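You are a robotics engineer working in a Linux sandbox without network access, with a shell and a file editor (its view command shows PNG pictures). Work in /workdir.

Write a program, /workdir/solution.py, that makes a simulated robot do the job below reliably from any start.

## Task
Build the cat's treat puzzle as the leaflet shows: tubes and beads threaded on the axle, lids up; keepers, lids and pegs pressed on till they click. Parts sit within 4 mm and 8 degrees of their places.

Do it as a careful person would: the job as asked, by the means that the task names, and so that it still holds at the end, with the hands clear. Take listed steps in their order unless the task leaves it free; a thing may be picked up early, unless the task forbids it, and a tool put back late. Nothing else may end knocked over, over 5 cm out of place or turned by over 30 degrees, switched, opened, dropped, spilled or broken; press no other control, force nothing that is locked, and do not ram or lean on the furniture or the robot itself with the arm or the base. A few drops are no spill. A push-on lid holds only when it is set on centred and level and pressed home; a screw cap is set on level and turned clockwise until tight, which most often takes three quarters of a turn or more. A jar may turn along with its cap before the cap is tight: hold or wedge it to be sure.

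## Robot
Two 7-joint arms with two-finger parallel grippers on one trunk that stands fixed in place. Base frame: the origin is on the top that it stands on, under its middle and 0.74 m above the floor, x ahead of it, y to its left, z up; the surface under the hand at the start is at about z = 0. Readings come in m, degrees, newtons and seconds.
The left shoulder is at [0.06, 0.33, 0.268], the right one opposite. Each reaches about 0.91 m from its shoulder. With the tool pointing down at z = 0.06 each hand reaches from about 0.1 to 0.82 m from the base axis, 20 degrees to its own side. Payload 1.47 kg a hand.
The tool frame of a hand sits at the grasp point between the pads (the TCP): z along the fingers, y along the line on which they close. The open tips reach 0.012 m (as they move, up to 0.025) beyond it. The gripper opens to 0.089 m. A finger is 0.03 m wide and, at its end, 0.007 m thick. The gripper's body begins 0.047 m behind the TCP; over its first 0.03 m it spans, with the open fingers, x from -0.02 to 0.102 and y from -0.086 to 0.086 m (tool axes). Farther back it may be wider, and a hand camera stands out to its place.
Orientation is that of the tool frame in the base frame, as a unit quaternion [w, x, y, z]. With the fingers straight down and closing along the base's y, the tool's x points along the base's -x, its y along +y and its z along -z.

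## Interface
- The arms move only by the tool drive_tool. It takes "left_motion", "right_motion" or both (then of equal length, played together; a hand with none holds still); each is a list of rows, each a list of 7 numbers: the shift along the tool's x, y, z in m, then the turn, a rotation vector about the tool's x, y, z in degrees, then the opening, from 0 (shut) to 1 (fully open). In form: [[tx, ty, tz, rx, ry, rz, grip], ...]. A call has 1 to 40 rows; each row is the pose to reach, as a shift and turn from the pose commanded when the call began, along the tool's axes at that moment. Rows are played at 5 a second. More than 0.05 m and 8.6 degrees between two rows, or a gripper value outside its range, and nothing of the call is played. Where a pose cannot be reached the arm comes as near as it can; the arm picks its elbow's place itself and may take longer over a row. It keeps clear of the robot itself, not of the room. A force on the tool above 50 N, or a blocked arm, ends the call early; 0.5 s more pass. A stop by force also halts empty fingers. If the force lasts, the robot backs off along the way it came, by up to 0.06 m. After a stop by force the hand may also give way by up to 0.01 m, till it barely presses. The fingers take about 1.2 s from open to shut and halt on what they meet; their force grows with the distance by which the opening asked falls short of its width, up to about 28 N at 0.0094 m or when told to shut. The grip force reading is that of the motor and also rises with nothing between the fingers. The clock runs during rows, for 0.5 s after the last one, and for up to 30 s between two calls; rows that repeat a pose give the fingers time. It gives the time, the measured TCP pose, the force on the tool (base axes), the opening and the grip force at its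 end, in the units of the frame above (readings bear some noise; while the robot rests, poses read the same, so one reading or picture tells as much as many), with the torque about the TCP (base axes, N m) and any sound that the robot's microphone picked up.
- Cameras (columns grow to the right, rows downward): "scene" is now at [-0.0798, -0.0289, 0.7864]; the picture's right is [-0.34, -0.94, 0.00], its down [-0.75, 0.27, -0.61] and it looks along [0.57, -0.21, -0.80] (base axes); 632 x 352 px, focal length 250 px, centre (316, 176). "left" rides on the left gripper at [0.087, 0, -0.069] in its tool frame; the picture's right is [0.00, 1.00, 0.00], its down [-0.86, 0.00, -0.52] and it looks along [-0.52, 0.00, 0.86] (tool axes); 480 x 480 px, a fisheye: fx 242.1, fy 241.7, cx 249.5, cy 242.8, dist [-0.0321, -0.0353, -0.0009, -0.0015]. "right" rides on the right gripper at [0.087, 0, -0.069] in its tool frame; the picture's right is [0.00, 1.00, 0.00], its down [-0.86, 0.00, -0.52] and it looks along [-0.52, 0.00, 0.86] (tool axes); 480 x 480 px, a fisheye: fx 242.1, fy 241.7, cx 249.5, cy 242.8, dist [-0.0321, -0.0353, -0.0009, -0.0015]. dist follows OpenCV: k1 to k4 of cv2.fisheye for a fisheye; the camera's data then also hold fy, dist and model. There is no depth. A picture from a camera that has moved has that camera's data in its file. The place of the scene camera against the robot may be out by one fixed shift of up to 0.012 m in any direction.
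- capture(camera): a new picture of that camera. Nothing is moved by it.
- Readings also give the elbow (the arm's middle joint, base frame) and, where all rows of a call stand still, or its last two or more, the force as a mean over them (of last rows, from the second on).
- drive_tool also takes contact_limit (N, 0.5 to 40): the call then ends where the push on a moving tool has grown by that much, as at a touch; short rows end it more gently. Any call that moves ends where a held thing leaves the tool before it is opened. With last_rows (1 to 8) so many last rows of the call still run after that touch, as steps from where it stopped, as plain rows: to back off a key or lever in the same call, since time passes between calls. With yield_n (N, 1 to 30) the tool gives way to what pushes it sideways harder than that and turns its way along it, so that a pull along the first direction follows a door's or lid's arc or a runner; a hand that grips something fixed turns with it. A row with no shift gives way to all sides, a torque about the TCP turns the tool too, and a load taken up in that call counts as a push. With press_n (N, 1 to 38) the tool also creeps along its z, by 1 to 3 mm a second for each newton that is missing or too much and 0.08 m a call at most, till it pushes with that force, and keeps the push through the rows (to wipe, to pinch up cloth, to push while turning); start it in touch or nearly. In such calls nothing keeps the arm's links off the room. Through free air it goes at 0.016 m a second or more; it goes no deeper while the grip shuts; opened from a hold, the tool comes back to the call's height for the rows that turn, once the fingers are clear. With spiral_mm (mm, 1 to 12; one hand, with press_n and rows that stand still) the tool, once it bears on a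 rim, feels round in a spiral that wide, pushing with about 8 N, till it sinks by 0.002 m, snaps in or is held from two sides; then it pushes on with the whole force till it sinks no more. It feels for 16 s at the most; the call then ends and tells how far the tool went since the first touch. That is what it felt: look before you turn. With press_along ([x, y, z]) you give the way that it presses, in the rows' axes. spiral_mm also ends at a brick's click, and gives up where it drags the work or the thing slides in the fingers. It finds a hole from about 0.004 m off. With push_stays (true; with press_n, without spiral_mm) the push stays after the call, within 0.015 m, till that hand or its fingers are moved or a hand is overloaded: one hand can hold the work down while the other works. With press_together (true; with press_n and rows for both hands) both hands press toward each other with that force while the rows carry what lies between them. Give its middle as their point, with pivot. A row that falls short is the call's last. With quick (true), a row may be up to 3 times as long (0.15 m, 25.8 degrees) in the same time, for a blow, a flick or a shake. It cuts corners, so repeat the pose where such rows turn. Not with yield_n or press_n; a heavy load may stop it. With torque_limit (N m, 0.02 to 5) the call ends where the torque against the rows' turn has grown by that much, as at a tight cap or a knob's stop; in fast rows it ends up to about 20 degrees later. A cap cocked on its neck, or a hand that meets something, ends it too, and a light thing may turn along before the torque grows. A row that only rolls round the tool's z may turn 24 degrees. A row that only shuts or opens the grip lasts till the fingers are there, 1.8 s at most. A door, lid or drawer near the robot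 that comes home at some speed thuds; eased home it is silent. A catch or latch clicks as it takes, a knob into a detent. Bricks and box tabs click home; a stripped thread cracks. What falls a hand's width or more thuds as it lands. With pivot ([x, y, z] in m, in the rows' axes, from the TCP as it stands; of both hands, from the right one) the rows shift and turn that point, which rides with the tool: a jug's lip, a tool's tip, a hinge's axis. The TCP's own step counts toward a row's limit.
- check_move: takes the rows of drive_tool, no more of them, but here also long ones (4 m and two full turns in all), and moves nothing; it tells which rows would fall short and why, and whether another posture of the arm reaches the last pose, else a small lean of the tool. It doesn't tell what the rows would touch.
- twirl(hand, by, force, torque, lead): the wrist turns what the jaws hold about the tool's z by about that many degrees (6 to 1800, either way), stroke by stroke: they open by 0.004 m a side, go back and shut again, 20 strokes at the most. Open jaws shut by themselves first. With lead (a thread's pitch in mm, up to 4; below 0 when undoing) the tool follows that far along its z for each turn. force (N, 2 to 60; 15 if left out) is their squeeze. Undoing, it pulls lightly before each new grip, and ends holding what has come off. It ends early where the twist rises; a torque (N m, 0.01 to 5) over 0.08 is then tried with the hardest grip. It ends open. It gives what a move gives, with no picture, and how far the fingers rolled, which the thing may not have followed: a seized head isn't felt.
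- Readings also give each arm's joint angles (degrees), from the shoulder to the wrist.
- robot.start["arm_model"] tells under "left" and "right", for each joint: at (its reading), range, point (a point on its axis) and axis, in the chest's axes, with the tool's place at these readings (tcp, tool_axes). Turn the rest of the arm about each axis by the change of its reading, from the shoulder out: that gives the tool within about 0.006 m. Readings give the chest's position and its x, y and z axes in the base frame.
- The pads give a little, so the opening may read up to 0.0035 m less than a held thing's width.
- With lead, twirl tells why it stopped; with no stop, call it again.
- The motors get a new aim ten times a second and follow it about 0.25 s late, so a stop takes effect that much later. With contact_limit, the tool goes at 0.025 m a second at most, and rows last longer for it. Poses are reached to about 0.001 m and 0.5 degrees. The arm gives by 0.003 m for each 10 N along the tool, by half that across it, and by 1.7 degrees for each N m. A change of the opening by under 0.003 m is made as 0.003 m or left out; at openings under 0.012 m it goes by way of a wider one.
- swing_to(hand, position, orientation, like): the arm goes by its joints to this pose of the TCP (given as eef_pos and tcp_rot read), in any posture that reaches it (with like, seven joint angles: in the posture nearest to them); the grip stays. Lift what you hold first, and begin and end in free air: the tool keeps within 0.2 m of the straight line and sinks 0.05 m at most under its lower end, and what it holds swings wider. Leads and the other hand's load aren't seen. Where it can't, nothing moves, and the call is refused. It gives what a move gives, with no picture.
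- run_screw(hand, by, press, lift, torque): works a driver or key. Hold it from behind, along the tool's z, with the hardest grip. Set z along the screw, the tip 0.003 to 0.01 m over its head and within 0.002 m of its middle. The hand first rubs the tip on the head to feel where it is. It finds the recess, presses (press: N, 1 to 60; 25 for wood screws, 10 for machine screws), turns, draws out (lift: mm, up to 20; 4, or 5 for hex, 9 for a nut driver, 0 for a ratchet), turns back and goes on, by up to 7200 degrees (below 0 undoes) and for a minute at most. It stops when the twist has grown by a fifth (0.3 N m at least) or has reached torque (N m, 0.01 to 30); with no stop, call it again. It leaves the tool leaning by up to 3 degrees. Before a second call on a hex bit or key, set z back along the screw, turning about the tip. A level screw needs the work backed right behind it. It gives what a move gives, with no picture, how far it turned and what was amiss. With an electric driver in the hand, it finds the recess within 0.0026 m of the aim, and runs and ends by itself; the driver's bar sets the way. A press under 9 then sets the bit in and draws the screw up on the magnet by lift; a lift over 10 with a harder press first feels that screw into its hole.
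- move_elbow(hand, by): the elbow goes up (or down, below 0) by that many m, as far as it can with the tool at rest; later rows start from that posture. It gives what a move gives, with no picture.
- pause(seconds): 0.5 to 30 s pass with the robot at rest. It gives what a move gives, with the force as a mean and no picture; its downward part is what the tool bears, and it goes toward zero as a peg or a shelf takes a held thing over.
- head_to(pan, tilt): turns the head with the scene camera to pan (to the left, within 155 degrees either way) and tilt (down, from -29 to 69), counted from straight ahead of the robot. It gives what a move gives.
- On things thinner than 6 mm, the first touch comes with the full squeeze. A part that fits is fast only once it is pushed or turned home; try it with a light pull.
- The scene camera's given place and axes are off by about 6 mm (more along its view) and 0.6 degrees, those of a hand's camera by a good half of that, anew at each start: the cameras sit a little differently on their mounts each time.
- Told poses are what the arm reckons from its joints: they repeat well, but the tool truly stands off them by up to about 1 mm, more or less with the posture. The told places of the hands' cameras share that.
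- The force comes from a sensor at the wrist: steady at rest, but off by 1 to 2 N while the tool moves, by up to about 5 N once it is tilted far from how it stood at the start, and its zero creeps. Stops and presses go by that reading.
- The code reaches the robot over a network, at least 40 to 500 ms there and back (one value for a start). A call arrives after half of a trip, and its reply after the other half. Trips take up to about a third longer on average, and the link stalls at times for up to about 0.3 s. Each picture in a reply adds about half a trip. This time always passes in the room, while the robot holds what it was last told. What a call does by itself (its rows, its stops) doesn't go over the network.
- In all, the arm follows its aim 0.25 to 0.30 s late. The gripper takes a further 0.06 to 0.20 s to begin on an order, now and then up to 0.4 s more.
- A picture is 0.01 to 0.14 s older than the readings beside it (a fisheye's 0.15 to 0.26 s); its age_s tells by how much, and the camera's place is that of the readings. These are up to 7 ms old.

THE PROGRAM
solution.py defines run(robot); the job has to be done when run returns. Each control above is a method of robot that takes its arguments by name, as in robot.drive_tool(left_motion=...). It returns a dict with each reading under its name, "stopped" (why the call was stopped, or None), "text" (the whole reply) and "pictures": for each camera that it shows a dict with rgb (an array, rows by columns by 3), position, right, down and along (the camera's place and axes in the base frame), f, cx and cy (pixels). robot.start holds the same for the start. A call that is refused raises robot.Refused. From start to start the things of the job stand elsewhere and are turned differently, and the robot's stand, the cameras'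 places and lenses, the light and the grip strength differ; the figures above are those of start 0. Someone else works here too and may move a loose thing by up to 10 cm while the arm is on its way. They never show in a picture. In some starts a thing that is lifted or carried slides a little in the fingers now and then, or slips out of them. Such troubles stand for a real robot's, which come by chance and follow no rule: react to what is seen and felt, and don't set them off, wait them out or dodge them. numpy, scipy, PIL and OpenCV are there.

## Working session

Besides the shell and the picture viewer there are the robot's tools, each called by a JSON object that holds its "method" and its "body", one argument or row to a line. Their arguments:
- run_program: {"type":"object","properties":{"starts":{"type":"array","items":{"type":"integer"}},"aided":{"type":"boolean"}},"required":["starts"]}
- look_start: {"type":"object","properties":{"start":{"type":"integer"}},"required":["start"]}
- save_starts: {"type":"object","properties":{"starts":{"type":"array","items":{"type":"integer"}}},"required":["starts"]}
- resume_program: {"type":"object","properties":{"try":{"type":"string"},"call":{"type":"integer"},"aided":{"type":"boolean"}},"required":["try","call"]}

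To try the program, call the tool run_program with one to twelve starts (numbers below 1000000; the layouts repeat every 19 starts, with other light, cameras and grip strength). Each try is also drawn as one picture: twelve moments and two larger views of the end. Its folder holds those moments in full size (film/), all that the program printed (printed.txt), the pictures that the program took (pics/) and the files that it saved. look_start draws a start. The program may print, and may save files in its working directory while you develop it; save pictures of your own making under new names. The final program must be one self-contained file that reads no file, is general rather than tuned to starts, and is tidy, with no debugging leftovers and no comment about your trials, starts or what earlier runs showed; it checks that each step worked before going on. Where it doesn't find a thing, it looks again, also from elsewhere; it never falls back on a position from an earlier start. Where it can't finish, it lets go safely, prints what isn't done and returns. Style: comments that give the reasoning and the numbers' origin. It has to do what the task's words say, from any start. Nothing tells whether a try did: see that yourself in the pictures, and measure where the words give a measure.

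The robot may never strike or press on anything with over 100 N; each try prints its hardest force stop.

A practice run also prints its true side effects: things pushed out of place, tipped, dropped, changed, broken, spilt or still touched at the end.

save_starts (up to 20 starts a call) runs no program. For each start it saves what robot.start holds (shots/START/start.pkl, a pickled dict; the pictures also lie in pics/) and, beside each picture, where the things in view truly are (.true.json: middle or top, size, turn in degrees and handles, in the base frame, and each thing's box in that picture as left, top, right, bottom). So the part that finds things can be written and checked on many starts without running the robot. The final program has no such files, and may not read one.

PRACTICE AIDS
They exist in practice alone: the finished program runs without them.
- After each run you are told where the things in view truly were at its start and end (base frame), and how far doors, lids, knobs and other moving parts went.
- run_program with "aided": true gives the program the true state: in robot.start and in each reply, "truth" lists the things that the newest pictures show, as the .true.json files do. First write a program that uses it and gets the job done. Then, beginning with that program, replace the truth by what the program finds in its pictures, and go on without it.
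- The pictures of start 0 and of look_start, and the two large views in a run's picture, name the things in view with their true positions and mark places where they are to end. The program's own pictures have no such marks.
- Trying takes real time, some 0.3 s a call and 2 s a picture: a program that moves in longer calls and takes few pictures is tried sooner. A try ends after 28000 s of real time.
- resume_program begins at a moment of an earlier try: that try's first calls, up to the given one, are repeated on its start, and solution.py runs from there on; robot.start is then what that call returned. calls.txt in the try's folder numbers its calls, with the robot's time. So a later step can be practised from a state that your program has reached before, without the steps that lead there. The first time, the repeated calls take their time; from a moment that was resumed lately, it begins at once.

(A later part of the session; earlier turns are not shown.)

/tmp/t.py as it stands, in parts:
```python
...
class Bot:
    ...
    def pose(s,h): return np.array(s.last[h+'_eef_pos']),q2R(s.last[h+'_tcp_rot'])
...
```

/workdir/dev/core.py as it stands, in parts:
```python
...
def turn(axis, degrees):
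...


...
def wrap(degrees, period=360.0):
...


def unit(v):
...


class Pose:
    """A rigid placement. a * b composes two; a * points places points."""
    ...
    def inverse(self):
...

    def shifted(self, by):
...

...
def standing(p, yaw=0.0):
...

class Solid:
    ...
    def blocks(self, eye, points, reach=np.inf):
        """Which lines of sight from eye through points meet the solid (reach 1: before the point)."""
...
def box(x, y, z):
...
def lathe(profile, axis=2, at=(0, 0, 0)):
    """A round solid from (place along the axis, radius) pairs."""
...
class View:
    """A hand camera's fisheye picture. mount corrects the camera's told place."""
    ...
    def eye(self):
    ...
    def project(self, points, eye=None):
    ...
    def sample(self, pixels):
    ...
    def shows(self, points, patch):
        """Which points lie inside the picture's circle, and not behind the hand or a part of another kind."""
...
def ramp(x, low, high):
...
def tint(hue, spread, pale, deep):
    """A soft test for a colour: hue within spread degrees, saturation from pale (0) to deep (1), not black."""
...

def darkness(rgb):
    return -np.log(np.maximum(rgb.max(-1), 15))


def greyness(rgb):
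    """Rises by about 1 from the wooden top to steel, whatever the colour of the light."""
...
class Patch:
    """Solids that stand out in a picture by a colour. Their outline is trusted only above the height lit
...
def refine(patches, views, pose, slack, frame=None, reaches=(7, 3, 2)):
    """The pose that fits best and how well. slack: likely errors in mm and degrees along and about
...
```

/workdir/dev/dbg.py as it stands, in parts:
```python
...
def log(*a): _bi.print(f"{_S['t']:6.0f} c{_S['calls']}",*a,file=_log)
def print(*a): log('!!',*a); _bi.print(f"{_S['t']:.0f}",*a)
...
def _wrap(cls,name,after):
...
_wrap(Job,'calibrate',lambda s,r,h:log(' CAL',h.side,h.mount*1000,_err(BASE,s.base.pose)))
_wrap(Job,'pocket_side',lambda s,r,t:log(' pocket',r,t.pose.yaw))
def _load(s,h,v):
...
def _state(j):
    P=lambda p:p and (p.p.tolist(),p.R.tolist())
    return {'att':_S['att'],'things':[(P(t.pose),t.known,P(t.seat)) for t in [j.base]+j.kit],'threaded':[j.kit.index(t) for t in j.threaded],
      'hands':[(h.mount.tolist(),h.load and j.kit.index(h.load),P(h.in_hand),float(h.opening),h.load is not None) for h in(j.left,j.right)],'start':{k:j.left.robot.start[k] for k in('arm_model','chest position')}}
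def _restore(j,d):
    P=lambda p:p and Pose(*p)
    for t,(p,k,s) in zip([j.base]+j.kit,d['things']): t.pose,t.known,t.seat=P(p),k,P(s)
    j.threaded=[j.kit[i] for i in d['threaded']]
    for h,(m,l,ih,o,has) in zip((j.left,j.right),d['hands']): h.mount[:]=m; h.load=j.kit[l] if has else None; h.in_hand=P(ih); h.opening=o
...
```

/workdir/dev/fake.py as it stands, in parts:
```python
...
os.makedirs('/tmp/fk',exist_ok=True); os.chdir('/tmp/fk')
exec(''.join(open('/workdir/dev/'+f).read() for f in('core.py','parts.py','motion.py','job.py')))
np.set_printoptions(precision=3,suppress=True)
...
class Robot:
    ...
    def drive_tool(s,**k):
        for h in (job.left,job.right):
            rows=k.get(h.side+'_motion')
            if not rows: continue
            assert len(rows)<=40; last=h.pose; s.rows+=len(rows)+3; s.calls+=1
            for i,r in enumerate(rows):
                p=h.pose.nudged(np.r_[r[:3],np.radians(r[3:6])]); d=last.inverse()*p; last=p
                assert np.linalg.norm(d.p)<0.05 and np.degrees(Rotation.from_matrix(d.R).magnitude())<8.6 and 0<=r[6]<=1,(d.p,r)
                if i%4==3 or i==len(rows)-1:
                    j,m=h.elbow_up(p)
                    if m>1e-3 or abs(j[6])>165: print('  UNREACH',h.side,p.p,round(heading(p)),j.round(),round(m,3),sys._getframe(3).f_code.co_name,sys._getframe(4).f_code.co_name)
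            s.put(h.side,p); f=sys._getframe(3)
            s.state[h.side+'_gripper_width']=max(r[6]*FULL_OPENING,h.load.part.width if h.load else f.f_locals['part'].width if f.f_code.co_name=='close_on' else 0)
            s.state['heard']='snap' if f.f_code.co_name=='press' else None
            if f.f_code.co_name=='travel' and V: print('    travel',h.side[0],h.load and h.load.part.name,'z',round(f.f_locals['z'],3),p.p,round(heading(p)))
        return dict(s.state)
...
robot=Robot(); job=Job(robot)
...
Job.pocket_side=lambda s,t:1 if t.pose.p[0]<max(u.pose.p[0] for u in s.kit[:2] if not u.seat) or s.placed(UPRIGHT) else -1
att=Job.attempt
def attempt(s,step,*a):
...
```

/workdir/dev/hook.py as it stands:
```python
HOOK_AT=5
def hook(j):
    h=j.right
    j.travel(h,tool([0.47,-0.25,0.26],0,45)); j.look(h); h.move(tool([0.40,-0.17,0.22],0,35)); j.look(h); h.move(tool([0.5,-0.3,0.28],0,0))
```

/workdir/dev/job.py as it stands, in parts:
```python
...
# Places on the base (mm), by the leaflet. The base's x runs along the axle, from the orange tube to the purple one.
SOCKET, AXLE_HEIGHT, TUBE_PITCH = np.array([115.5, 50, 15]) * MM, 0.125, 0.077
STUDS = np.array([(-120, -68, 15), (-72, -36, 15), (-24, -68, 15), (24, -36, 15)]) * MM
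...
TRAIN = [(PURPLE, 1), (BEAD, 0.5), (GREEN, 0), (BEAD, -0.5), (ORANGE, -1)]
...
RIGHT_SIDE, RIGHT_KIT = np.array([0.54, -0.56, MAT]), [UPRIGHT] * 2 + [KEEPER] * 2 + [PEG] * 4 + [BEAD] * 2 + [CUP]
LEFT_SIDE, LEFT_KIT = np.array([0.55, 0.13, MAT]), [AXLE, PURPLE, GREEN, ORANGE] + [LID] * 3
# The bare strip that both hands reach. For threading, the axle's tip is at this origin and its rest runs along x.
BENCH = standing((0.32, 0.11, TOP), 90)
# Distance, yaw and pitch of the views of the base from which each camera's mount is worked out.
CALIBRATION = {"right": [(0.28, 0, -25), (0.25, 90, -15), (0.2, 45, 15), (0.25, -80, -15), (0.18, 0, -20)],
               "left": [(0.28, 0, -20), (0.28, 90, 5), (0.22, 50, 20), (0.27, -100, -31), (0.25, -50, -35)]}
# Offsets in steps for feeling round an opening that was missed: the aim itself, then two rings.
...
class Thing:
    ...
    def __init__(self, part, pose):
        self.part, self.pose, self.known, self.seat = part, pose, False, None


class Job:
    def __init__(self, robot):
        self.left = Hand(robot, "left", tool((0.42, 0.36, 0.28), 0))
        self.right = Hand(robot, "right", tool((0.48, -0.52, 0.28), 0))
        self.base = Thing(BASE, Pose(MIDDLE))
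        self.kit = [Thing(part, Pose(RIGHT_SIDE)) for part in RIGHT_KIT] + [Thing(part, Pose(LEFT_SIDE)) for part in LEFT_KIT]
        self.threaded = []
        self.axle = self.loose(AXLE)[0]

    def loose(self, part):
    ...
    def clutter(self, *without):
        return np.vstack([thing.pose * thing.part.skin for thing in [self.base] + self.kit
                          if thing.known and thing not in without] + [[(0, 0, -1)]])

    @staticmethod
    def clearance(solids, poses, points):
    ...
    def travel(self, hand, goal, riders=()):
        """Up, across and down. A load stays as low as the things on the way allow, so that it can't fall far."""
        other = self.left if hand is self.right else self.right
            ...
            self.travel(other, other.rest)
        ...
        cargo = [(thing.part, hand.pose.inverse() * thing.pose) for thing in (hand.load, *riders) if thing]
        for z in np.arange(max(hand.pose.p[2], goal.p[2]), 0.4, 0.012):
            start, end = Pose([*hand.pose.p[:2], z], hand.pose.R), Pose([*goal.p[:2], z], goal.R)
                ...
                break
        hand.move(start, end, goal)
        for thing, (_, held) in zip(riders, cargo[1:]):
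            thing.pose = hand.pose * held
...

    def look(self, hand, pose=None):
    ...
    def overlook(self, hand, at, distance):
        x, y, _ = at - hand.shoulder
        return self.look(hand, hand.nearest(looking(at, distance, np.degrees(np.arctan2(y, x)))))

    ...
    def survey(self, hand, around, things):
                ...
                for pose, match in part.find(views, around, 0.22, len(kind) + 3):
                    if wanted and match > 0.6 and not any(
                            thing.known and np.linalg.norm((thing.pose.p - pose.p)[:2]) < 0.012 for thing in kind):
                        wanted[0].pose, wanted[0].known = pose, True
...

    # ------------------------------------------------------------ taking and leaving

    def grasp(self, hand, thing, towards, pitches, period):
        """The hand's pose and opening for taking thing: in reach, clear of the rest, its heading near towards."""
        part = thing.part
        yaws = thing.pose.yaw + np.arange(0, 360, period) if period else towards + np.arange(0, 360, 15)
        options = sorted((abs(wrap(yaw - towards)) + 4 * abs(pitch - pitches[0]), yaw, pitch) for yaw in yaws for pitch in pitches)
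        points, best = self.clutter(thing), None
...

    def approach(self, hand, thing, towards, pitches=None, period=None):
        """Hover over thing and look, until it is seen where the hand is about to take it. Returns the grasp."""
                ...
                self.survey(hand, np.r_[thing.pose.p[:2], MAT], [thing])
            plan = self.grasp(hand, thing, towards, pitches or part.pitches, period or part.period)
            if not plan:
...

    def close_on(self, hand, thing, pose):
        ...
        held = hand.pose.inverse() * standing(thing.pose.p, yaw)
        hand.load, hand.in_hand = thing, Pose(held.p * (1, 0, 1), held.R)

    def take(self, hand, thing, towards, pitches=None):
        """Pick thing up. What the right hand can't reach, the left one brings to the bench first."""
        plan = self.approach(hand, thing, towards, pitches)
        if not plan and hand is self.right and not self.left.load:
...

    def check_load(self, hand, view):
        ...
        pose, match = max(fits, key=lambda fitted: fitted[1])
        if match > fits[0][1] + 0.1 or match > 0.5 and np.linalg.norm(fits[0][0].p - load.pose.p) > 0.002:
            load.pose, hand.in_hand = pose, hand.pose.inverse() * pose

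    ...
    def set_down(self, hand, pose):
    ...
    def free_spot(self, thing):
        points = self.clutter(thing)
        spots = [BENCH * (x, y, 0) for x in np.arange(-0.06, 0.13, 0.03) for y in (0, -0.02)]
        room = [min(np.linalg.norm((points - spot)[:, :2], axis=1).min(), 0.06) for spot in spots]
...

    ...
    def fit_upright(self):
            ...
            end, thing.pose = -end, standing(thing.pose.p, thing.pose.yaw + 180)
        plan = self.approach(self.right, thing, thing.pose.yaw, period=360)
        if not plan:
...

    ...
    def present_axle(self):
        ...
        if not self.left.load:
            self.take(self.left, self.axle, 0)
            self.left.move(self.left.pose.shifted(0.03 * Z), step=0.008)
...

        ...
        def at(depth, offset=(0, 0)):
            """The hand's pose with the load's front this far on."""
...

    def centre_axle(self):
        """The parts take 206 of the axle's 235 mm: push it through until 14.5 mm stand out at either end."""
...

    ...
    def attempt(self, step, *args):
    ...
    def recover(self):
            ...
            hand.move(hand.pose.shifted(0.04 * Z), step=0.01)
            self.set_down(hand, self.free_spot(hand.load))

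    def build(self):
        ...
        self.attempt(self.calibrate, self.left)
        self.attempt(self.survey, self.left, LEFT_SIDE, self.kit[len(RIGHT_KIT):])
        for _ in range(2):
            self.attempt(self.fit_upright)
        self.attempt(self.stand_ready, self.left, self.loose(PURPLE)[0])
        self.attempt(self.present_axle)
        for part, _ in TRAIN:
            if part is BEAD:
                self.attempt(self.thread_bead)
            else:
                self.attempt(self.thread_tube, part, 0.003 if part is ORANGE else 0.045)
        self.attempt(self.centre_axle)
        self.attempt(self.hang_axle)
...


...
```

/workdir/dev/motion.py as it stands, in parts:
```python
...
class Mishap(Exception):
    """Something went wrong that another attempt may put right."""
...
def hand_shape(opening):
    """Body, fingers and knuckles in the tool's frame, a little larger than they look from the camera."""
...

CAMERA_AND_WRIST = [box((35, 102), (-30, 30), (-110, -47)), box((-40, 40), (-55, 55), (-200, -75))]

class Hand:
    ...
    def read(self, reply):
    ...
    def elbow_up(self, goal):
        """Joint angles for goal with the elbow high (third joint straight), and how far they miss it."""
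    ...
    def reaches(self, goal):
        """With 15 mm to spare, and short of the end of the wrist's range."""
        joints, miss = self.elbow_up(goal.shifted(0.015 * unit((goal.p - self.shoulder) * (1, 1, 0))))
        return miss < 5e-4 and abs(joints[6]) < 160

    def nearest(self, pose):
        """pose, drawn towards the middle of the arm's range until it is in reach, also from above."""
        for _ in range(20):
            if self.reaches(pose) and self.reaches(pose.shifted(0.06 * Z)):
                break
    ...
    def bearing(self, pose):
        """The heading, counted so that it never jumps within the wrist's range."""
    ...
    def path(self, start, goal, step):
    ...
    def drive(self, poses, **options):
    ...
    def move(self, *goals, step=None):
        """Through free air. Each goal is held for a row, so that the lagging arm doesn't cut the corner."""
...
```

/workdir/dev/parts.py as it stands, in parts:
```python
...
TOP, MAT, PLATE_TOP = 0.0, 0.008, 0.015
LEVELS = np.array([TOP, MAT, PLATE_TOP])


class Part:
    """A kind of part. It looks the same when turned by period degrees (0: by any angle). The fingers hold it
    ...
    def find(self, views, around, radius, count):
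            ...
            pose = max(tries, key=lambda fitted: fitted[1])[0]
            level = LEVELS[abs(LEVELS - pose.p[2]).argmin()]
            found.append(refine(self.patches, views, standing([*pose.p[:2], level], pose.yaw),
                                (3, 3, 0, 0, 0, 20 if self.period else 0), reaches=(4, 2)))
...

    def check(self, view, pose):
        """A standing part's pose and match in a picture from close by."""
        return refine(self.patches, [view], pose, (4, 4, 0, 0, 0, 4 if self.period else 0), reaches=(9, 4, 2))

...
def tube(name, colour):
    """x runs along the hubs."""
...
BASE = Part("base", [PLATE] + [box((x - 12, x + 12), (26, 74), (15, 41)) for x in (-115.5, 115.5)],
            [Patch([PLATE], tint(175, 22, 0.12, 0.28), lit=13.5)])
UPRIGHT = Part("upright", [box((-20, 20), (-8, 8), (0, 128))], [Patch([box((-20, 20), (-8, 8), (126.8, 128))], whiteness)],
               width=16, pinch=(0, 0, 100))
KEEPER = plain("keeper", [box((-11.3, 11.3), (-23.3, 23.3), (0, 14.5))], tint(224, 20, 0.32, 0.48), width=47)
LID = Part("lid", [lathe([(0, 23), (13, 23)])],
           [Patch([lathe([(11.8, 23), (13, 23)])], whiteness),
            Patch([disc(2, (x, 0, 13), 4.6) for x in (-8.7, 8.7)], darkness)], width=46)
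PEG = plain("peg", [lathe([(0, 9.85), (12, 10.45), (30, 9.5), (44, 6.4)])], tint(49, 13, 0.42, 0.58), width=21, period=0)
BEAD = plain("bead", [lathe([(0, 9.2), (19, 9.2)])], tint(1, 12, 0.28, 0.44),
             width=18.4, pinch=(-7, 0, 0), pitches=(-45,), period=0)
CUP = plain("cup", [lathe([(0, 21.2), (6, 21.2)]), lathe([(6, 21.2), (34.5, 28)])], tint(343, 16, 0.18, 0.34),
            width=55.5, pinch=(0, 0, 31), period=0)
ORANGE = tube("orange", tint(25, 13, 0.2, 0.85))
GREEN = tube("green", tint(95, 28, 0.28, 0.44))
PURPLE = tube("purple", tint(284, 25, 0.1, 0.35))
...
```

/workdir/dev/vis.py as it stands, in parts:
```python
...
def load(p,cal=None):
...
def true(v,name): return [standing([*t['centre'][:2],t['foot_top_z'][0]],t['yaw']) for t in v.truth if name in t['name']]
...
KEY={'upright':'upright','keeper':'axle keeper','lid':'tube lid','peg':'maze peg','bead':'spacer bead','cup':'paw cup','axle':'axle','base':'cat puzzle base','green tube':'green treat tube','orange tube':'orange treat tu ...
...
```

```bash
cd /workdir/dev; cat > /tmp/e.py <<'E'
exec(open('/workdir/dev/vis.py').read())
for n in range(39):
    s=pickle.load(open(f'/workdir/shots/{n}/start.pkl','rb')); out=[]
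    for side in('left','right'):
        v=View(s['pictures'][side],np.zeros(6)); w,*q=s[side+'_tcp_rot']; v.screens=[(hand_shape(.089),Pose(s[side+'_eef_pos'],Rotation.from_quat([*q,w]).as_matrix()),())]
        T=json.load(open(f'/workdir/shots/{n}/pics/000_{side}.true.json'))['things']
        a=np.radians(np.arange(0,360,10)); ring=np.c_[np.cos(a),np.sin(a),0*a]; G=[]
        for t in T:
            P=[p for p in (UPRIGHT,KEEPER,LID,PEG,BEAD,CUP,ORANGE,GREEN,PURPLE) if KEY[p.name]==t['name']]
            if P:
                pts=np.r_[t['centre'][:2],MAT]+ring*(np.linalg.norm(P[0].skin[:,:2],axis=1).max()+0.004)
                if v.shows(pts,None).all(): G.append(np.median(greyness(v.sample(v.project(pts)))))
        pts=np.array([(x,y,0) for x in np.arange(0.25,0.38,0.01) for y in (np.arange(0.08,0.3,0.01) if side=='left' else [])]+[(x,y,0) for x in np.arange(0.7,0.72,0.01) for y in np.arange(-0.36,-0.1,0.01)]); pts=pts[v.shows(pts,None)]
        W=greyness(v.sample(v.project(pts))) if len(pts) else [0]
        b=[t for t in T if 'base' in t['name']]; B=[0]
        if b:
            pts=np.r_[b[0]['centre'][:2],.015]+ring*0.05; pts=pts[v.shows(pts,None)]
            if len(pts): B=greyness(v.sample(v.project(pts)))
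        out+=[side[0],'mat',np.round([min(G or [0]),max(G or [0])],2),'wood',np.percentile(W,[5,50,95]).round(2),'plate',np.median(B).round(2)]
    print(n,*out)
E
python /tmp/e.py
```

```text
0 l mat [-0.62  0.16] wood [-1.13 -1.04 -0.97] plate 1.46 r mat [-0.08  0.03] wood [-1.19 -1.14 -1.07] plate 0.64
1 l mat [-0.66  0.14] wood [-1.17 -1.09 -1.01] plate 1.42 r mat [-0.16  0.13] wood [-1.16 -1.07 -0.66] plate 0.7
2 l mat [-0.61  0.15] wood [-1.18 -1.1  -1.03] plate 1.37 r mat [-0.38  0.16] wood [-1.06 -1.01 -0.95] plate 1.2
3 l mat [-0.74 -0.05] wood [-1.3  -1.22 -1.14] plate 1.24 r mat [-0.15  0.07] wood [-1.16 -1.04 -0.87] plate 0.58
4 l mat [-0.08  0.22] wood [-1.05 -0.96 -0.9 ] plate 1.56 r mat [-0.57  0.31] wood [-1.02 -0.91 -0.87] plate 1.11
5 l mat [-0.72  0.1 ] wood [-1.16 -1.09 -1.02] plate 1.38 r mat [-0.11  0.14] wood [-1.09 -1.03  1.13] plate 0.94
6 l mat [-0.76  0.03] wood [-1.29 -1.22 -1.16] plate 1.29 r mat [-0.87 -0.07] wood [-1.36 -1.31 -1.22] plate 0.94
7 l mat [-0.61  0.18] wood [-1.12 -1.03 -0.97] plate 1.46 r mat [-0.35  0.42] wood [-0.87 -0.77 -0.72] plate 1.21
8 l mat [-1.    0.04] wood [-1.25 -1.16 -1.08] plate 1.25 r mat [-0.61  0.11] wood [-1.15 -1.05 -0.99] plate 0.62
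9 l mat [-0.71  0.31] wood [-1.05 -0.98 -0.91] plate 1.53 r mat [-0.16  0.36] wood [-0.9  -0.85 -0.79] plate 1.2
10 l mat [-0.11  0.03] wood [-1.29 -1.19 -1.14] plate 1.28 r mat [-0.67  0.12] wood [-1.14 -1.07 -0.98] plate 0.79
11 l mat [-0.69  0.18] wood [-1.17 -1.09 -1.01] plate 1.37 r mat [-0.23  0.2 ] wood [-0.84 -0.25  0.64] plate 1.21
12 l mat [-0.57  0.12] wood [-1.21 -1.13 -1.07] plate 1.38 r mat [-0.05  0.14] wood [-1.09 -1.03 -0.98] plate 0.79
13 l mat [-0.69  0.04] wood [-1.23 -1.12 -1.04] plate 1.31 r mat [-0.03  0.04] wood [-1.18 -1.1  -1.03] plate 0.52
14 l mat [-0.08  0.33] wood [-1.02 -0.93 -0.87] plate 1.49 r mat [-1.09  0.23] wood [-1.06 -0.97 -0.89] plate 0.82
15 l mat [-0.58  0.2 ] wood [-1.08 -0.98 -0.9 ] plate 1.36 r mat [-0.63  0.25] wood [-1.02 -0.92 -0.83] plate 0.61
16 l mat [-0.43  0.2 ] wood [-1.09 -1.   -0.94] plate 1.5 r mat [-0.33  0.05] wood [-1.19 -1.11 -1.05] plate 0.59
17 l mat [-0.29  0.2 ] wood [-1.14 -1.02 -0.93] plate 1.43 r mat [-0.02  0.26] wood [-0.99 -0.9   1.07] plate 0.87
18 l mat [-0.06  0.06] wood [-1.19 -1.08 -0.99] plate 1.34 r mat [-0.49  0.19] wood [-0.94 -0.87 -0.77] plate 0.6
19 l mat [-0.5   0.23] wood [-1.06 -0.96 -0.89] plate 1.54 r mat [-0.2   0.13] wood [-1.11 -1.02 -0.96] plate 0.6
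20 l mat [-0.37  0.3 ] wood [-1.04 -0.96 -0.88] plate 1.47 r mat [-0.09  0.37] wood [-0.87 -0.79 -0.73] plate 0.85
21 l mat [-0.89 -0.03] wood [-1.3  -1.19 -1.12] plate 1.25 r mat [-0.59  0.06] wood [-1.2  -1.12 -1.06] plate 0.59
22 l mat [-0.6   0.24] wood [-1.04 -0.96 -0.89] plate 1.48 r mat [-0.26 -0.02] wood [-1.22 -1.14 -1.03] plate 0.45
23 l mat [-0.5   0.24] wood [-1.04 -0.95 -0.88] plate 1.54 r mat [0.13 0.3 ] wood [-0.88 -0.81 -0.14] plate 0.81
24 l mat [-0.81  0.12] wood [-1.17 -1.07 -1.  ] plate 1.31 r mat [-0.22  0.07] wood [-1.09 -1.    0.65] plate 0.67
25 l mat [-0.33  0.13] wood [-1.2  -1.11 -1.05] plate 1.34 r mat [-0.03  0.17] wood [-1.06 -0.98 -0.94] plate 0.69
26 l mat [0.02 0.42] wood [-0.86 -0.76 -0.69] plate 1.69 r mat [-0.17  0.27] wood [-0.86 -0.84 -0.8 ] plate 1.15
27 l mat [-0.15  0.23] wood [-1.08 -0.99 -0.92] plate 1.47 r mat [0.01 0.23] wood [-1.02 -0.94 -0.87] plate 0.83
28 l mat [-0.4   0.09] wood [-1.15 -1.04 -0.96] plate 1.35 r mat [-0.21  0.12] wood [-1.12 -1.02 -0.91] plate 0.58
29 l mat [-0.3   0.35] wood [-0.96 -0.88 -0.82] plate 1.63 r mat [-0.26  0.3 ] wood [-0.92 -0.87 -0.82] plate 1.08
30 l mat [-0.33  0.18] wood [-1.12 -1.02 -0.93] plate 1.35 r mat [-0.03  0.24] wood [-0.94 -0.87 -0.8 ] plate 0.74
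31 l mat [-0.11  0.36] wood [-0.93 -0.84 -0.77] plate 1.59 r mat [0.22 0.34] wood [-0.87 -0.83 -0.77] plate 1.11
32 l mat [-0.44  0.18] wood [-1.12 -1.05 -0.99] plate 1.48 r mat [-0.31  0.14] wood [-1.17 -1.07 -0.96] plate 0.97
33 l mat [-0.58  0.26] wood [-1.09 -0.96 -0.89] plate 1.46 r mat [-0.12  0.24] wood [-0.97 -0.89 -0.82] plate 1.04
34 l mat [-0.55 -0.01] wood [-1.32 -1.22 -1.15] plate 1.19 r mat [-0.7   0.12] wood [-1.17 -1.07 -1.03] plate 0.74
35 l mat [-0.72  0.05] wood [-1.19 -1.08 -1.01] plate 1.35 r mat [-0.56  0.03] wood [-1.26 -1.16 -1.09] plate 0.75
36 l mat [-0.71  0.32] wood [-0.97 -0.87 -0.78] plate 1.54 r mat [-0.27  0.26] wood [-0.96 -0.87 -0.77] plate 0.86
37 l mat [-0.74  0.22] wood [-1.11 -1.02 -0.95] plate 1.45 r mat [-0.52  0.05] wood [-1.13 -1.07 -1.01] plate 0.64
38 l mat [-0.28  0.14] wood [-1.12 -1.02 -0.96] plate 1.4 r mat [-0.5   0.13] wood [-1.11 -1.01 -0.95] plate 0.6
```

```bash
cd /workdir/dev; python - <<'E'
import re
def sub(f,a,b,n=1):
    s=open(f).read(); assert s.count(a)>=1,(f,a); open(f,'w').write(s.replace(a,b) if n==0 else s.replace(a,b,n))
sub('core.py','''def darkness(rgb):''','''def pinkness(rgb):
    """Red and blue against green, which a warm or cold light hardly changes."""
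    r, g, b = np.moveaxis(rgb + 5, -1, 0)
    return ramp(np.log(r * b / g ** 2), -0.15, 0.45)


def darkness(rgb):''')
sub('parts.py','''LEVELS = np.array([TOP, MAT, PLATE_TOP])
''','''WOOD, TEAL = tint(26, 20, 0.15, 0.3), tint(175, 22, 0.12, 0.28)
''')
sub('parts.py','''            level = LEVELS[abs(LEVELS - pose.p[2]).argmin()]
            found.append(refine(self.patches, views, standing([*pose.p[:2], level], pose.yaw),''','''            found.append(refine(self.patches, views, standing([*pose.p[:2], self.ground(views, pose)], pose.yaw),''')
sub('parts.py','''    def check(self, view, pose):
        """A standing''','''    def ground(self, views, pose):
        """The height of what lies under it, told by the colour close around it."""
        a = np.radians(np.arange(0, 360, 10))
        ring = np.c_[np.cos(a), np.sin(a), 0 * a] * (np.linalg.norm((self.skin @ pose.R.T)[:, :2], axis=1).max() + 0.005)
        colours = []
        for view in views:
            hidden = [solid.blocks(pose.inverse() * view.eye.p, ring @ pose.R) for solid in self.solids]
            colours += list(view.sample(view.project(ring + (*pose.p[:2], MAT)))[~np.any(hidden, 0)])
        return TOP if WOOD(np.array(colours)).mean() > 0.7 else PLATE_TOP if TEAL(np.array(colours)).mean() > 0.5 else MAT

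    def check(self, view, pose):
        """A standing''')
sub('parts.py','tint(175, 22, 0.12, 0.28), lit=13.5','TEAL, lit=13.5')
sub('parts.py','''UPRIGHT = Part("upright", [box((-20, 20), (-8, 8), (0, 128))], [Patch([box((-20, 20), (-8, 8), (126.8, 128))], whiteness)],
               width=16, pinch=(0, 0, 100))''','''POST = box((-20, 20), (-8, 8), (0, 128))
UPRIGHT = Part("upright", [POST], [Patch([POST], whiteness, lit=8)], width=16, pinch=(0, 0, 100))''')
sub('parts.py','tint(343, 16, 0.18, 0.34)','pinkness')
sub('motion.py','''        """With 15 mm to spare, and short of the end of the wrist's range."""
        joints, miss = self.elbow_up(goal.shifted(0.015 * unit((goal.p - self.shoulder) * (1, 1, 0))))
        return miss < 5e-4 and abs(joints[6]) < 160

    def nearest(self, pose):
        """pose, drawn towards the middle of the arm's range until it is in reach, also from above."""
        for _ in range(20):
            if self.reaches(pose) and self.reaches(pose.shifted(0.06 * Z)):''','''        """With 15 mm to spare, and short of the end of the wrist's range."""
        joints, miss = self.elbow_up(goal.shifted(0.015 * unit((goal.p - self.shoulder) * (1, 1, 0))))
        return miss < 5e-4 and abs(joints[6]) < 160

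    def nearest(self, pose):
        """pose, drawn towards the middle of the arm's range until it is in reach."""
        for _ in range(20):
            if self.reaches(pose):''')
sub('job.py','0.125, 0.077','0.125, 0.076')
sub('job.py','''# The bare strip that both hands reach. For threading, the axle's tip is at this origin and its rest runs along x.
BENCH = standing((0.32, 0.11, TOP), 90)
''','''# Bare wood that both hands reach, between the left mat and the robot.
BARE = np.array([0.29, 0.18, TOP])
''')
sub('job.py','(0.28, 90, 5), (0.22, 50, 20), (0.27','(0.28, 80, 0), (0.2, 20, -10), (0.27')
sub('job.py','''        self.part, self.pose, self.known, self.seat = part, pose, False, None
''','''        self.part, self.pose, self.known, self.seat = part, pose, False, None
        self.taken_from = None
''')
sub('job.py','''        self.threaded = []
''','''        self.threaded = []
        self.bench, self.easel_end = None, 0.06
''')
sub('job.py','''        return np.vstack([thing.pose * thing.part.skin for thing in [self.base] + self.kit
                          if thing.known and thing not in without] + [[(0, 0, -1)]])
''','''        """Points on the known things, and on the leaflet's easel and the basin that stand before the robot."""
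        easel = [(0.36 - 0.46 * z, y, z) for y in np.arange(self.easel_end, -0.5, -0.02) for z in np.arange(0, 0.29, 0.02)]
        basin = [(0.36, y, 0.1) for y in np.arange(-0.76, -0.44, 0.02)]
        return np.vstack([thing.pose * thing.part.skin for thing in [self.base] + self.kit
                          if thing.known and thing not in without] + [easel, basin])

    def workable(self, p):
        return 0.34 < p[0] < 0.82 or 0.18 < p[0] < 0.82 and p[1] > self.easel_end + 0.03
''')
a=open('job.py').read(); i=a.index('        for z in np.arange(max(hand.pose.p[2], goal.p[2]), 0.4, 0.012):'); j=a.index('        for thing, (_, held) in zip(riders')
a=a[:i]+'''
        def free(way):
            # Cradles and holders on the mats are under 25 mm high. An empty hand keeps above the tallest part.
            lowest = min([(pose * held * part.skin)[:, 2].min() for pose in way for part, held in cargo] or [way[0].p[2] - 0.15])
            return (lowest > 0.03 and self.clearance(shape, way, points) > 0.015
                    and all(self.clearance(part.solids, [pose * held for pose in way], points) > 0.015 for part, held in cargo))

        def routes():
            for z in np.arange(max(hand.pose.p[2], goal.p[2]), 0.33, 0.012):
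                start, end = (hand.nearest(Pose([*pose.p[:2], z], pose.R)) for pose in (hand.pose, goal))
                way = hand.path(start, end, 0.02)
                if len(way) < 2 or free([start] + way):
                    yield start, end
                for aside in (0.05, 0.1) if cargo and len(way) > 10 else ():
                    via = way[len(way) // 2].shifted(aside * X)
                    if free([start] + hand.path(start, via, 0.02) + hand.path(via, end, 0.02)) and hand.reaches(via):
                        yield start, via, end
            yield [hand.nearest(Pose([*pose.p[:2], 0.33], pose.R)) for pose in (hand.pose, goal)]
        hand.move(*next(routes()), goal)
'''+a[j:]
a=a.replace('''        x, y, _ = at - hand.shoulder
        return self.look(''','''        at = np.array([max(at[0], 0.4 if at[1] < self.easel_end + 0.08 else 0.28), at[1], at[2]])
        x, y, _ = at - hand.shoulder
        return self.look(''')
a=a.replace('''                    if wanted and match > 0.6 and not any(
                            thing.known and np.linalg.norm((thing.pose.p - pose.p)[:2]) < 0.012 for thing in kind):''','''                    if wanted and match > 0.7 and self.workable(pose.p) and not any(
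                            thing.known and np.linalg.norm((thing.pose.p - pose.p)[:2]) < 0.016 for thing in kind):''')
a=a.replace('''    # ------------------------------------------------------------ taking and leaving
''','''    def lay_out_bench(self):
        """The line on which the axle is threaded: its tip at the bench's origin, the rest along x. It runs aslant,
        so that the right wrist stays in front of the easel, and leaves room for the last tube at the top's left edge."""
        view = self.overlook(self.left, BARE, 0.36)
        steps, lanes = np.arange(0, 0.3, 0.002), np.arange(-0.04, 0.041, 0.01)

        def bare(way):
            places = BARE + steps[:, None] * way + lanes[:, None, None] * np.cross(Z, way)
            return np.median(steps[np.argmax(WOOD(view.sample(view.project(places))) < 0.5, axis=1)])
        left, right, ahead = bare(Y), bare(-Y), bare(X)
        if left + right < 0.33 or ahead < 0.05:
            raise Mishap("no room to thread the axle")
        self.bench = standing(BARE + (min(ahead - 0.085, 0.05), left - 0.19, 0), 105)
        self.easel_end = BARE[1] - right + 0.01

    # ------------------------------------------------------------ taking and leaving
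''')
a=a.replace('BENCH','self.bench')
a=a.replace('''        hand.load, hand.in_hand = thing, Pose(held.p * (1, 0, 1), held.R)
''','''        hand.load, hand.in_hand = thing, Pose(held.p * (1, 0, 1), held.R)
        thing.taken_from = hand.pose * hand.in_hand
''')
a=a.replace('''        if match > fits[0][1] + 0.1 or match > 0.5 and np.linalg.norm(fits[0][0].p - load.pose.p) > 0.002:
''','''        if match > 0.6 and (match > fits[0][1] + 0.1 or np.linalg.norm(fits[0][0].p - load.pose.p) > 0.002):
''')
a=a.replace("for x in np.arange(-0.06, 0.13, 0.03) for y in (0, -0.02)]","for x in np.arange(-0.06, 0.1, 0.03) for y in (0, 0.03)]")
a=a.replace("self.set_down(hand, self.free_spot(hand.load))","self.set_down(hand, hand.load.taken_from)")
a=a.replace('''        self.attempt(self.survey, self.left, LEFT_SIDE, self.kit[len(RIGHT_KIT):])
''','''        self.attempt(self.survey, self.left, LEFT_SIDE, self.kit[len(RIGHT_KIT):])
        self.attempt(self.lay_out_bench)
''')
a=a.replace('''        for part, _ in TRAIN:
            if part is BEAD:
                self.attempt(self.thread_bead)
            else:
                self.attempt(self.thread_tube, part, 0.003 if part is ORANGE else 0.045)
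''','''        for part in PURPLE, GREEN:
            self.attempt(self.thread_tube, part, 0.045)
            self.attempt(self.thread_bead)
        self.attempt(self.advance_axle)
        self.attempt(self.thread_tube, ORANGE, 0.003)
''')
a=a.replace('''    def centre_axle(self):''','''    def advance_axle(self):
        """Push the axle 33 mm further through its parts, to make room for the last tube."""
        self.bench = self.bench * Pose((-0.033, 0, 0))
        self.left.move(self.left.pose.shifted(-0.033 * self.bench.R[:, 0]), step=0.003)

    def centre_axle(self):''')
open('job.py','w').write(a)
sub('dbg.py',"'threaded':[j.kit.index(t) for t in j.threaded],","'threaded':[j.kit.index(t) for t in j.threaded],'bench':P(j.bench),'easel':float(j.easel_end),")
sub('dbg.py',"    j.threaded=[j.kit[i] for i in d['threaded']]","    j.threaded=[j.kit[i] for i in d['threaded']]; j.bench=P(d['bench']); j.easel_end=d['easel']")
sub('dbg.py',"_wrap(Job,'pocket_side'","_wrap(Job,'lay_out_bench',lambda s,r:log(' BENCH',s.bench.p*1000,s.easel_end))\n_wrap(Job,'pocket_side'")
sub('hook.py','HOOK_AT=5','HOOK_AT=6')
sub('fake.py',"att=Job.attempt","""def lob(s):
    g=s.loose(GREEN)[0].pose.p; s.bench=standing((min(g[0]-0.13,0.34),0.23 if n==14 else 0.19,0),105); s.easel_end=0.06 if n==14 else 0.01
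Job.lay_out_bench=lob
att=Job.attempt""")
sub('fake.py',"round(f.f_locals['z'],3)","len(sys._getframe(2).f_locals['goals']),round(sys._getframe(2).f_locals['goals'][0].p[2],3)")
E
time python fake.py 18 v
```

```text
calibrate 0 0
    travel r None z 3 0.28 [ 0.494 -0.21   0.251] 15
    travel r None z 3 0.251 [ 0.508 -0.243  0.194] 0
    travel r None z 3 0.194 [ 0.527 -0.239  0.166] 90
    travel r None z 3 0.19 [ 0.557 -0.213  0.109] 45
    travel r None z 3 0.19 [ 0.528 -0.247  0.166] -80
    travel r None z 3 0.19 [ 0.504 -0.243  0.097] 0
survey 6 22
    travel r None z 3 0.234 [ 0.508 -0.601  0.234] -31
    travel r None z 3 0.234 [ 0.505 -0.488  0.234] -20
calibrate 8 28
    travel r None z 3 0.28 [ 0.48 -0.52  0.28] 0
    travel l None z 3 0.28 [ 0.503 -0.214  0.236] -51
    travel l None z 3 0.236 [ 0.524 -0.193  0.195] 0
    travel l None z 3 0.195 [ 0.537 -0.135  0.185] 80
    travel l None z 3 0.185 [ 0.526 -0.193  0.118] 20
    travel l None z 3 0.181 [ 0.534 -0.156  0.181] -100
    travel l None z 3 0.181 [ 0.496 -0.156  0.158] -50
survey 15 53
    travel l None z 3 0.234 [0.517 0.087 0.234] -28
    travel l None z 3 0.234 [0.514 0.2   0.234] -16
lob 17 58
fit_upright 17 58
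    travel l None z 3 0.28 [0.42 0.36 0.28] 0
    travel r None z 3 0.28 [ 0.525 -0.635  0.191] 0
    travel r upright z 3 0.171 [ 0.487 -0.124  0.171] -5
fit_upright 28 84
    travel r None z 3 0.198 [ 0.445 -0.635  0.191] 0
    travel r upright z 3 0.171 [ 0.467 -0.354  0.171] -5
stand_ready 38 107
    travel r None z 3 0.28 [ 0.48 -0.52  0.28] 0
    travel l None z 3 0.28 [0.63  0.114 0.15 ] 84
    travel l purple tube z 3 0.168 [0.314 0.142 0.096] 105
present_axle 47 131
    travel l None z 3 0.19 [0.404 0.058 0.087] -6
  UNREACH left [0.31  0.263 0.138] -45 [  3. -64.   0. 181.  32.  41. -64.] 0.045 travel present_axle
    travel l axle z 3 0.138 [0.24  0.417 0.078] -75
    travel r None z 3 0.28 [0.373 0.154 0.163] 105
    travel r None z 3 0.223 [0.257 0.123 0.163] 105
thread_tube 56 156
    travel r None z 3 0.223 [0.373 0.154 0.163] 105
    travel r None z 3 0.223 [0.257 0.123 0.163] 105
    travel r None z 3 0.223 [0.314 0.142 0.146] 105
    travel r purple tube z 3 0.058 [0.313 0.146 0.057] 105
thread_bead 85 201
    travel r None z 3 0.187 [0.373 0.154 0.163] 105
    travel r None z 3 0.223 [0.257 0.123 0.163] 105
    travel r None z 3 0.295 [ 0.628 -0.645  0.085] 0
    travel r bead z 3 0.193 [0.313 0.144 0.104] -75
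    travel r bead z 3 0.193 [0.313 0.144 0.074] -75
thread_tube 107 245
    travel r None z 3 0.186 [0.431 0.136 0.15 ] 84
    travel r green tube z 3 0.096 [0.314 0.142 0.096] 105
    travel r None z 3 0.187 [0.373 0.154 0.163] 105
    travel r None z 3 0.223 [0.257 0.123 0.163] 105
    travel r None z 3 0.223 [0.314 0.142 0.146] 105
    travel r green tube z 3 0.058 [0.313 0.146 0.057] 105
thread_bead 144 310
    travel r None z 3 0.187 [0.373 0.154 0.163] 105
    travel r None z 3 0.223 [0.257 0.123 0.163] 105
    travel r None z 3 0.295 [ 0.628 -0.585  0.085] 0
    travel r bead z 3 0.193 [0.313 0.144 0.073] -75
advance_axle 165 353
thread_tube 166 356
    travel r None z 3 0.186 [0.53  0.125 0.15 ] 84
    travel r orange tube z 3 0.096 [0.322 0.11  0.096] 105
    travel r None z 3 0.187 [0.381 0.122 0.163] 105
    travel r None z 3 0.259 [0.265 0.091 0.163] 105
    travel r None z 3 0.259 [0.322 0.11  0.146] -75
    travel r orange tube z 4 0.142 [0.321 0.114 0.057] 105
centre_axle 198 426
    travel r None z 3 0.187 [0.381 0.122 0.163] 105
    travel r None z 3 0.259 [0.265 0.091 0.163] 105
    travel l None z 3 0.28 [0.42 0.36 0.28] 0
hang_axle 207 444
    travel r None z 3 0.259 [0.384 0.112 0.163] 105
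    travel r None z 3 0.271 [0.268 0.081 0.163] 105
    travel r None z 3 0.271 [0.282 0.261 0.142] 105
    travel r green tube z 3 0.217 [ 0.477 -0.24   0.169] 85
space_tube 219 474
    travel r None z 3 0.221 [ 0.493 -0.315  0.221] -5
space_tube 220 478
    travel r None z 3 0.221 [ 0.506 -0.166  0.221] -5
space_tube 221 481
    travel r None z 3 0.221 [ 0.499 -0.241  0.221] -5
fit_keeper 222 483
    travel r None z 3 0.221 [ 0.445 -0.565  0.076] 90
    travel r keeper z 3 0.198 [ 0.467 -0.354  0.198] 85
fit_keeper 239 512
    travel r None z 3 0.215 [ 0.525 -0.565  0.076] 90
    travel r keeper z 3 0.198 [ 0.487 -0.124  0.198] 85
fit_lid 256 542
    travel r None z 3 0.215 [0.441 0.226 0.074] 84
    travel r lid z 3 0.204 [ 0.471 -0.313  0.204] 85
fit_lid 273 574
    travel r None z 3 0.28 [ 0.48 -0.52  0.28] 0
    travel l None z 3 0.28 [0.54  0.215 0.074] 84
    travel l lid z 3 0.065 [0.325 0.1   0.065] 105
    travel l None z 3 0.28 [0.42 0.36 0.28] 0
    travel r None z 3 0.28 [0.325 0.1   0.066] 105
    travel r lid z 3 0.204 [ 0.477 -0.239  0.204] 85
fit_lid 300 634
    travel r None z 3 0.28 [ 0.48 -0.52  0.28] 0
    travel l None z 3 0.28 [0.64  0.204 0.074] 84
    travel l lid z 3 0.065 [0.325 0.1   0.065] 105
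    travel l None z 3 0.28 [0.42 0.36 0.28] 0
    travel r None z 3 0.28 [0.325 0.1   0.066] 105
    travel r lid z 3 0.204 [ 0.484 -0.164  0.204] 85
fit_peg 327 694
    travel r None z 3 0.214 [ 0.435 -0.51   0.107] 0
    travel r peg z 4 0.105 [ 0.584 -0.368  0.081] -5
fit_peg 344 725
    travel r None z 3 0.195 [ 0.435 -0.46   0.107] 0
    travel r peg z 3 0.201 [ 0.557 -0.318  0.081] -5
fit_peg 361 756
    travel r None z 3 0.195 [ 0.465 -0.46   0.107] 0
    travel r peg z 4 0.117 [ 0.593 -0.273  0.081] -5
fit_peg 378 786
    travel r None z 3 0.183 [ 0.495 -0.46   0.107] 0
    travel r peg z 4 0.117 [ 0.565 -0.222  0.081] -5
fit_cup 395 817
    travel r None z 3 0.183 [ 0.635 -0.495  0.094] 0
    travel r cup z 4 0.083 [ 0.588 -0.148  0.083] -5
18 ok 405 837.4
real	0m14.361s
user	0m25.228s
sys	0m0.352s
```

```bash
cd /workdir/dev; cat > ed.py <<'E'
def sub(f,a,b,n=1):
    s=open('/workdir/dev/'+f).read(); assert s.count(a)>=1,(f,a); open('/workdir/dev/'+f,'w').write(s.replace(a,b) if n==0 else s.replace(a,b,n))
def between(f,a,b,new):
    s=open('/workdir/dev/'+f).read(); i=s.index(a); j=s.index(b,i); open('/workdir/dev/'+f,'w').write(s[:i]+new+s[j:])
E
python - <<'E'
from ed import *
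sub('motion.py','box((-40, 40), (-55, 55), (-200, -75))]','box((-30, 35), (-55, 55), (-110, -75)),\n                    lathe([(-240, 48), (-110, 48)])]')
sub('job.py','''                    and all(self.clearance(part.solids, [pose * held for pose in way], points) > 0.015 for part, held in cargo))
''','''                    and all(self.clearance(part.solids, [pose * held for pose in way], points) > 0.015 for part, held in cargo)
                    and all(hand.reaches(pose) for pose in way[3::4]))
''')
sub('job.py','''                for aside in (0.05, 0.1) if cargo and len(way) > 10 else ():''','''                for aside in (0.05, 0.1, 0.15) if cargo and len(way) > 10 else ():''')
sub('job.py',' + hand.path(via, end, 0.02)) and hand.reaches(via):',' + hand.path(via, end, 0.02)):')
sub('job.py','(-0.015, side * 0.06, 0), 0.2, self.bench.yaw)) for side in (-1, 1)]','(-0.015, side, 0), 0.2, self.bench.yaw)) for side in (0.02, -0.08)]')
sub('job.py','def grasp(self, hand, thing, towards, pitches, period):','def grasp(self, hand, thing, towards, pitches, leeway):')
sub('job.py','''        yaws = thing.pose.yaw + np.arange(0, 360, period) if period else towards + np.arange(0, 360, 15)
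''','''        yaws = thing.pose.yaw + np.arange(0, 360, part.period) if part.period else towards + np.arange(0, 360, 15)
        yaws = yaws[abs(wrap(yaws - towards)) <= leeway]
''')
sub('job.py','pitches=None, period=None):','pitches=None, leeway=180):')
sub('job.py','period or part.period','leeway',0)
sub('job.py','def take(self, hand, thing, towards, pitches=None):','def take(self, hand, thing, towards, pitches=None, leeway=180):')
sub('job.py','plan = self.approach(hand, thing, towards, pitches)','plan = self.approach(hand, thing, towards, pitches, leeway)',0)
sub('job.py','thing.pose.yaw, period=360)','thing.pose.yaw, leeway=90)')
sub('job.py','self.take(self.left, self.axle, 0)','self.take(self.left, self.axle, 0, leeway=90)')
sub('job.py','self.bench.yaw, pitches=(-30,))','self.bench.yaw, (-20,), 90)')
sub('job.py','self.take(hand, green, self.bench.yaw, pitches=(0,))','self.take(hand, green, self.bench.yaw, (0,), 90)')
sub('job.py','for x in np.arange(-0.06, 0.1, 0.03) for y in (0, 0.03)]','for x in (0.06, 0.09, 0.03, 0.12, 0, -0.03) for y in (0, 0.03)]')
E
time python fake.py 18 v | grep -A12 -E "present_axle|advance|fit_peg 3[34]" | head -60; for n in 1 14 15 16 9; do python fake.py $n; done
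```

```text
present_axle 47 131
    travel l None z 3 0.19 [0.404 0.058 0.087] -6
    travel l axle z 4 0.138 [0.24  0.417 0.078] -75
    travel r None z 3 0.28 [0.295 0.134 0.163] 105
    travel r None z 3 0.187 [0.392 0.16  0.163] 105
thread_tube 56 155
    travel r None z 3 0.187 [0.295 0.134 0.163] 105
    travel r None z 3 0.187 [0.392 0.16  0.163] 105
    travel r None z 3 0.187 [0.314 0.142 0.146] 105
    travel r purple tube z 3 0.058 [0.313 0.146 0.057] 105
thread_bead 85 199
    travel r None z 3 0.187 [0.295 0.134 0.163] 105
    travel r None z 3 0.187 [0.392 0.16  0.163] 105
--
advance_axle 165 348
thread_tube 166 351
    travel r None z 3 0.186 [0.53  0.125 0.15 ] 84
    travel r orange tube z 3 0.096 [0.322 0.11  0.096] 105
    travel r None z 3 0.199 [0.304 0.102 0.163] 105
    travel r None z 3 0.199 [0.401 0.128 0.163] 105
    travel r None z 3 0.187 [0.322 0.11  0.146] 105
    travel r orange tube z 3 0.058 [0.321 0.114 0.057] 105
centre_axle 198 409
    travel r None z 3 0.199 [0.304 0.102 0.163] 105
    travel r None z 3 0.199 [0.401 0.128 0.163] 105
    travel l None z 3 0.28 [0.42 0.36 0.28] 0
hang_axle 207 426
--
fit_peg 344 709
    travel r None z 3 0.195 [ 0.435 -0.46   0.107] 0
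    travel r peg z 3 0.201 [ 0.557 -0.318  0.081] -5
fit_peg 361 739
    travel r None z 3 0.195 [ 0.465 -0.46   0.107] 0
    travel r peg z 4 0.117 [ 0.593 -0.273  0.081] -5
fit_peg 378 770
    travel r None z 3 0.183 [ 0.495 -0.46   0.107] 0
    travel r peg z 4 0.117 [ 0.565 -0.222  0.081] -5
fit_cup 395 801
    travel r None z 3 0.183 [ 0.635 -0.495  0.094] 0
    travel r cup z 4 0.083 [ 0.588 -0.148  0.083] -5
18 ok 405 821.0
  UNREACH right [0.439 0.132 0.33 ] -1 [ 42.  59.   0.  10.  21. 126.  54.] 0.017 travel look
  UNREACH right [0.481 0.103 0.33 ] 28 [ 44.  58.   0.  10.   5. 126.  18.] 0.024 travel look
  UNREACH right [0.522 0.073 0.33 ] 58 [ 42.  51.   0.  23.  -2. 114. -16.] 0.004 travel look
1 ok 404 823.6
  UNREACH right [0.403 0.197 0.33 ] 0 [ 49.  57.   0.  16.  21. 120.  57.] 0.036 travel look
  UNREACH right [0.43  0.178 0.33 ] 30 [ 51.  55.   0.  18.   7. 120.  24.] 0.043 travel look
  UNREACH right [0.456 0.159 0.33 ] 60 [ 52.  58.   0.  12.  -1. 118.  -9.] 0.018 travel look
  UNREACH right [0.442 0.18  0.33 ] 0 [ 47.  57.   0.  15.  14. 118.  53.] 0.033 travel look
  UNREACH right [0.484 0.154 0.33 ] 30 [ 48.  55.   0.  18.   2. 113.  19.] 0.024 travel look
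14 ok 416 859.8
  UNREACH right [0.425 0.142 0.33 ] 0 [ 44.  57.   0.  13.  20. 124.  53.] 0.015 travel look
  UNREACH right [0.468 0.117 0.33 ] 30 [ 46.  56.   0.  14.   5. 123.  18.] 0.022 travel look
  UNREACH right [0.511 0.093 0.33 ] 60 [ 44.  51.   0.  23.  -2. 112. -16.] 0.001 travel look
15 ok 406 824.6
16 ok 406 823.4
  UNREACH right [0.424 0.137 0.33 ] 0 [ 44.  57.   0.  14.  20. 124.  53.] 0.012 travel look
  UNREACH right [0.466 0.11  0.33 ] 30 [ 45.  56.   0.  14.   5. 123.  18.] 0.018 travel look
9 ok 405 816.0
real	0m18.593s
user	0m35.483s
sys	0m0.578s
```

```bash
cd /workdir/dev; python - <<'E'
from ed import *
between('motion.py','    def path(self, start, goal, step):','    def drive(','''    def path(self, start, goal, step):
        """Poses on a straight line. The hand turns about the vertical, which keeps a load upright, or rolls
        about itself where that leaves less of a lean to make up."""
        by = self.bearing(goal) - self.bearing(start)
        leans = [(axis, Rotation.from_matrix(turn(axis, -by) @ goal.R @ start.R.T).as_rotvec(degrees=True))
                 for axis in (Z, -start.R[:, 2])]
        axis, lean = min(leans, key=lambda option: np.linalg.norm(option[1]))
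        swept = np.linalg.norm(by * axis + lean) + 0.3 * np.linalg.norm(lean)
        count = int(max(1, np.ceil(np.linalg.norm(goal.p - start.p) / step), np.ceil(swept / 8)))
        shares = np.arange(1, count + 1) / count
        turns = [turn(Z, by * k) @ turn(lean, k) if axis is Z else turn(turn(axis, by) @ lean, k) @ turn(axis, by * k) for k in shares]
        return [Pose(start.p + (goal.p - start.p) * k, R @ start.R) for k, R in zip(shares, turns)]

''')
E
for n in 1 14 15 9; do python fake.py $n; done
```

```text
1 ok 406 828.6
  UNREACH right [0.397 0.201 0.33 ] -6 [ 48.  57.   0.  17.  24. 119.  64.] 0.03 travel look
  UNREACH right [0.422 0.184 0.33 ] 21 [ 51.  55.   0.  18.  10. 121.  34.] 0.045 travel look
  UNREACH right [0.446 0.166 0.33 ] 49 [ 52.  53.   0.  21.   1. 116.   3.] 0.03 travel look
14 ok 416 862.0
15 ok 406 827.6
  UNREACH right [0.415 0.143 0.33 ] -7 [ 44.  52.   0.  23.  22. 120.  59.] 0.003 travel look
  UNREACH right [0.454 0.119 0.33 ] 21 [ 45.  56.   0.  14.   9. 125.  29.] 0.02 travel look
  UNREACH right [0.492 0.094 0.33 ] 48 [ 45.  51.   0.  23.  -1. 116.  -3.] 0.005 travel look
9 ok 404 819.2
```

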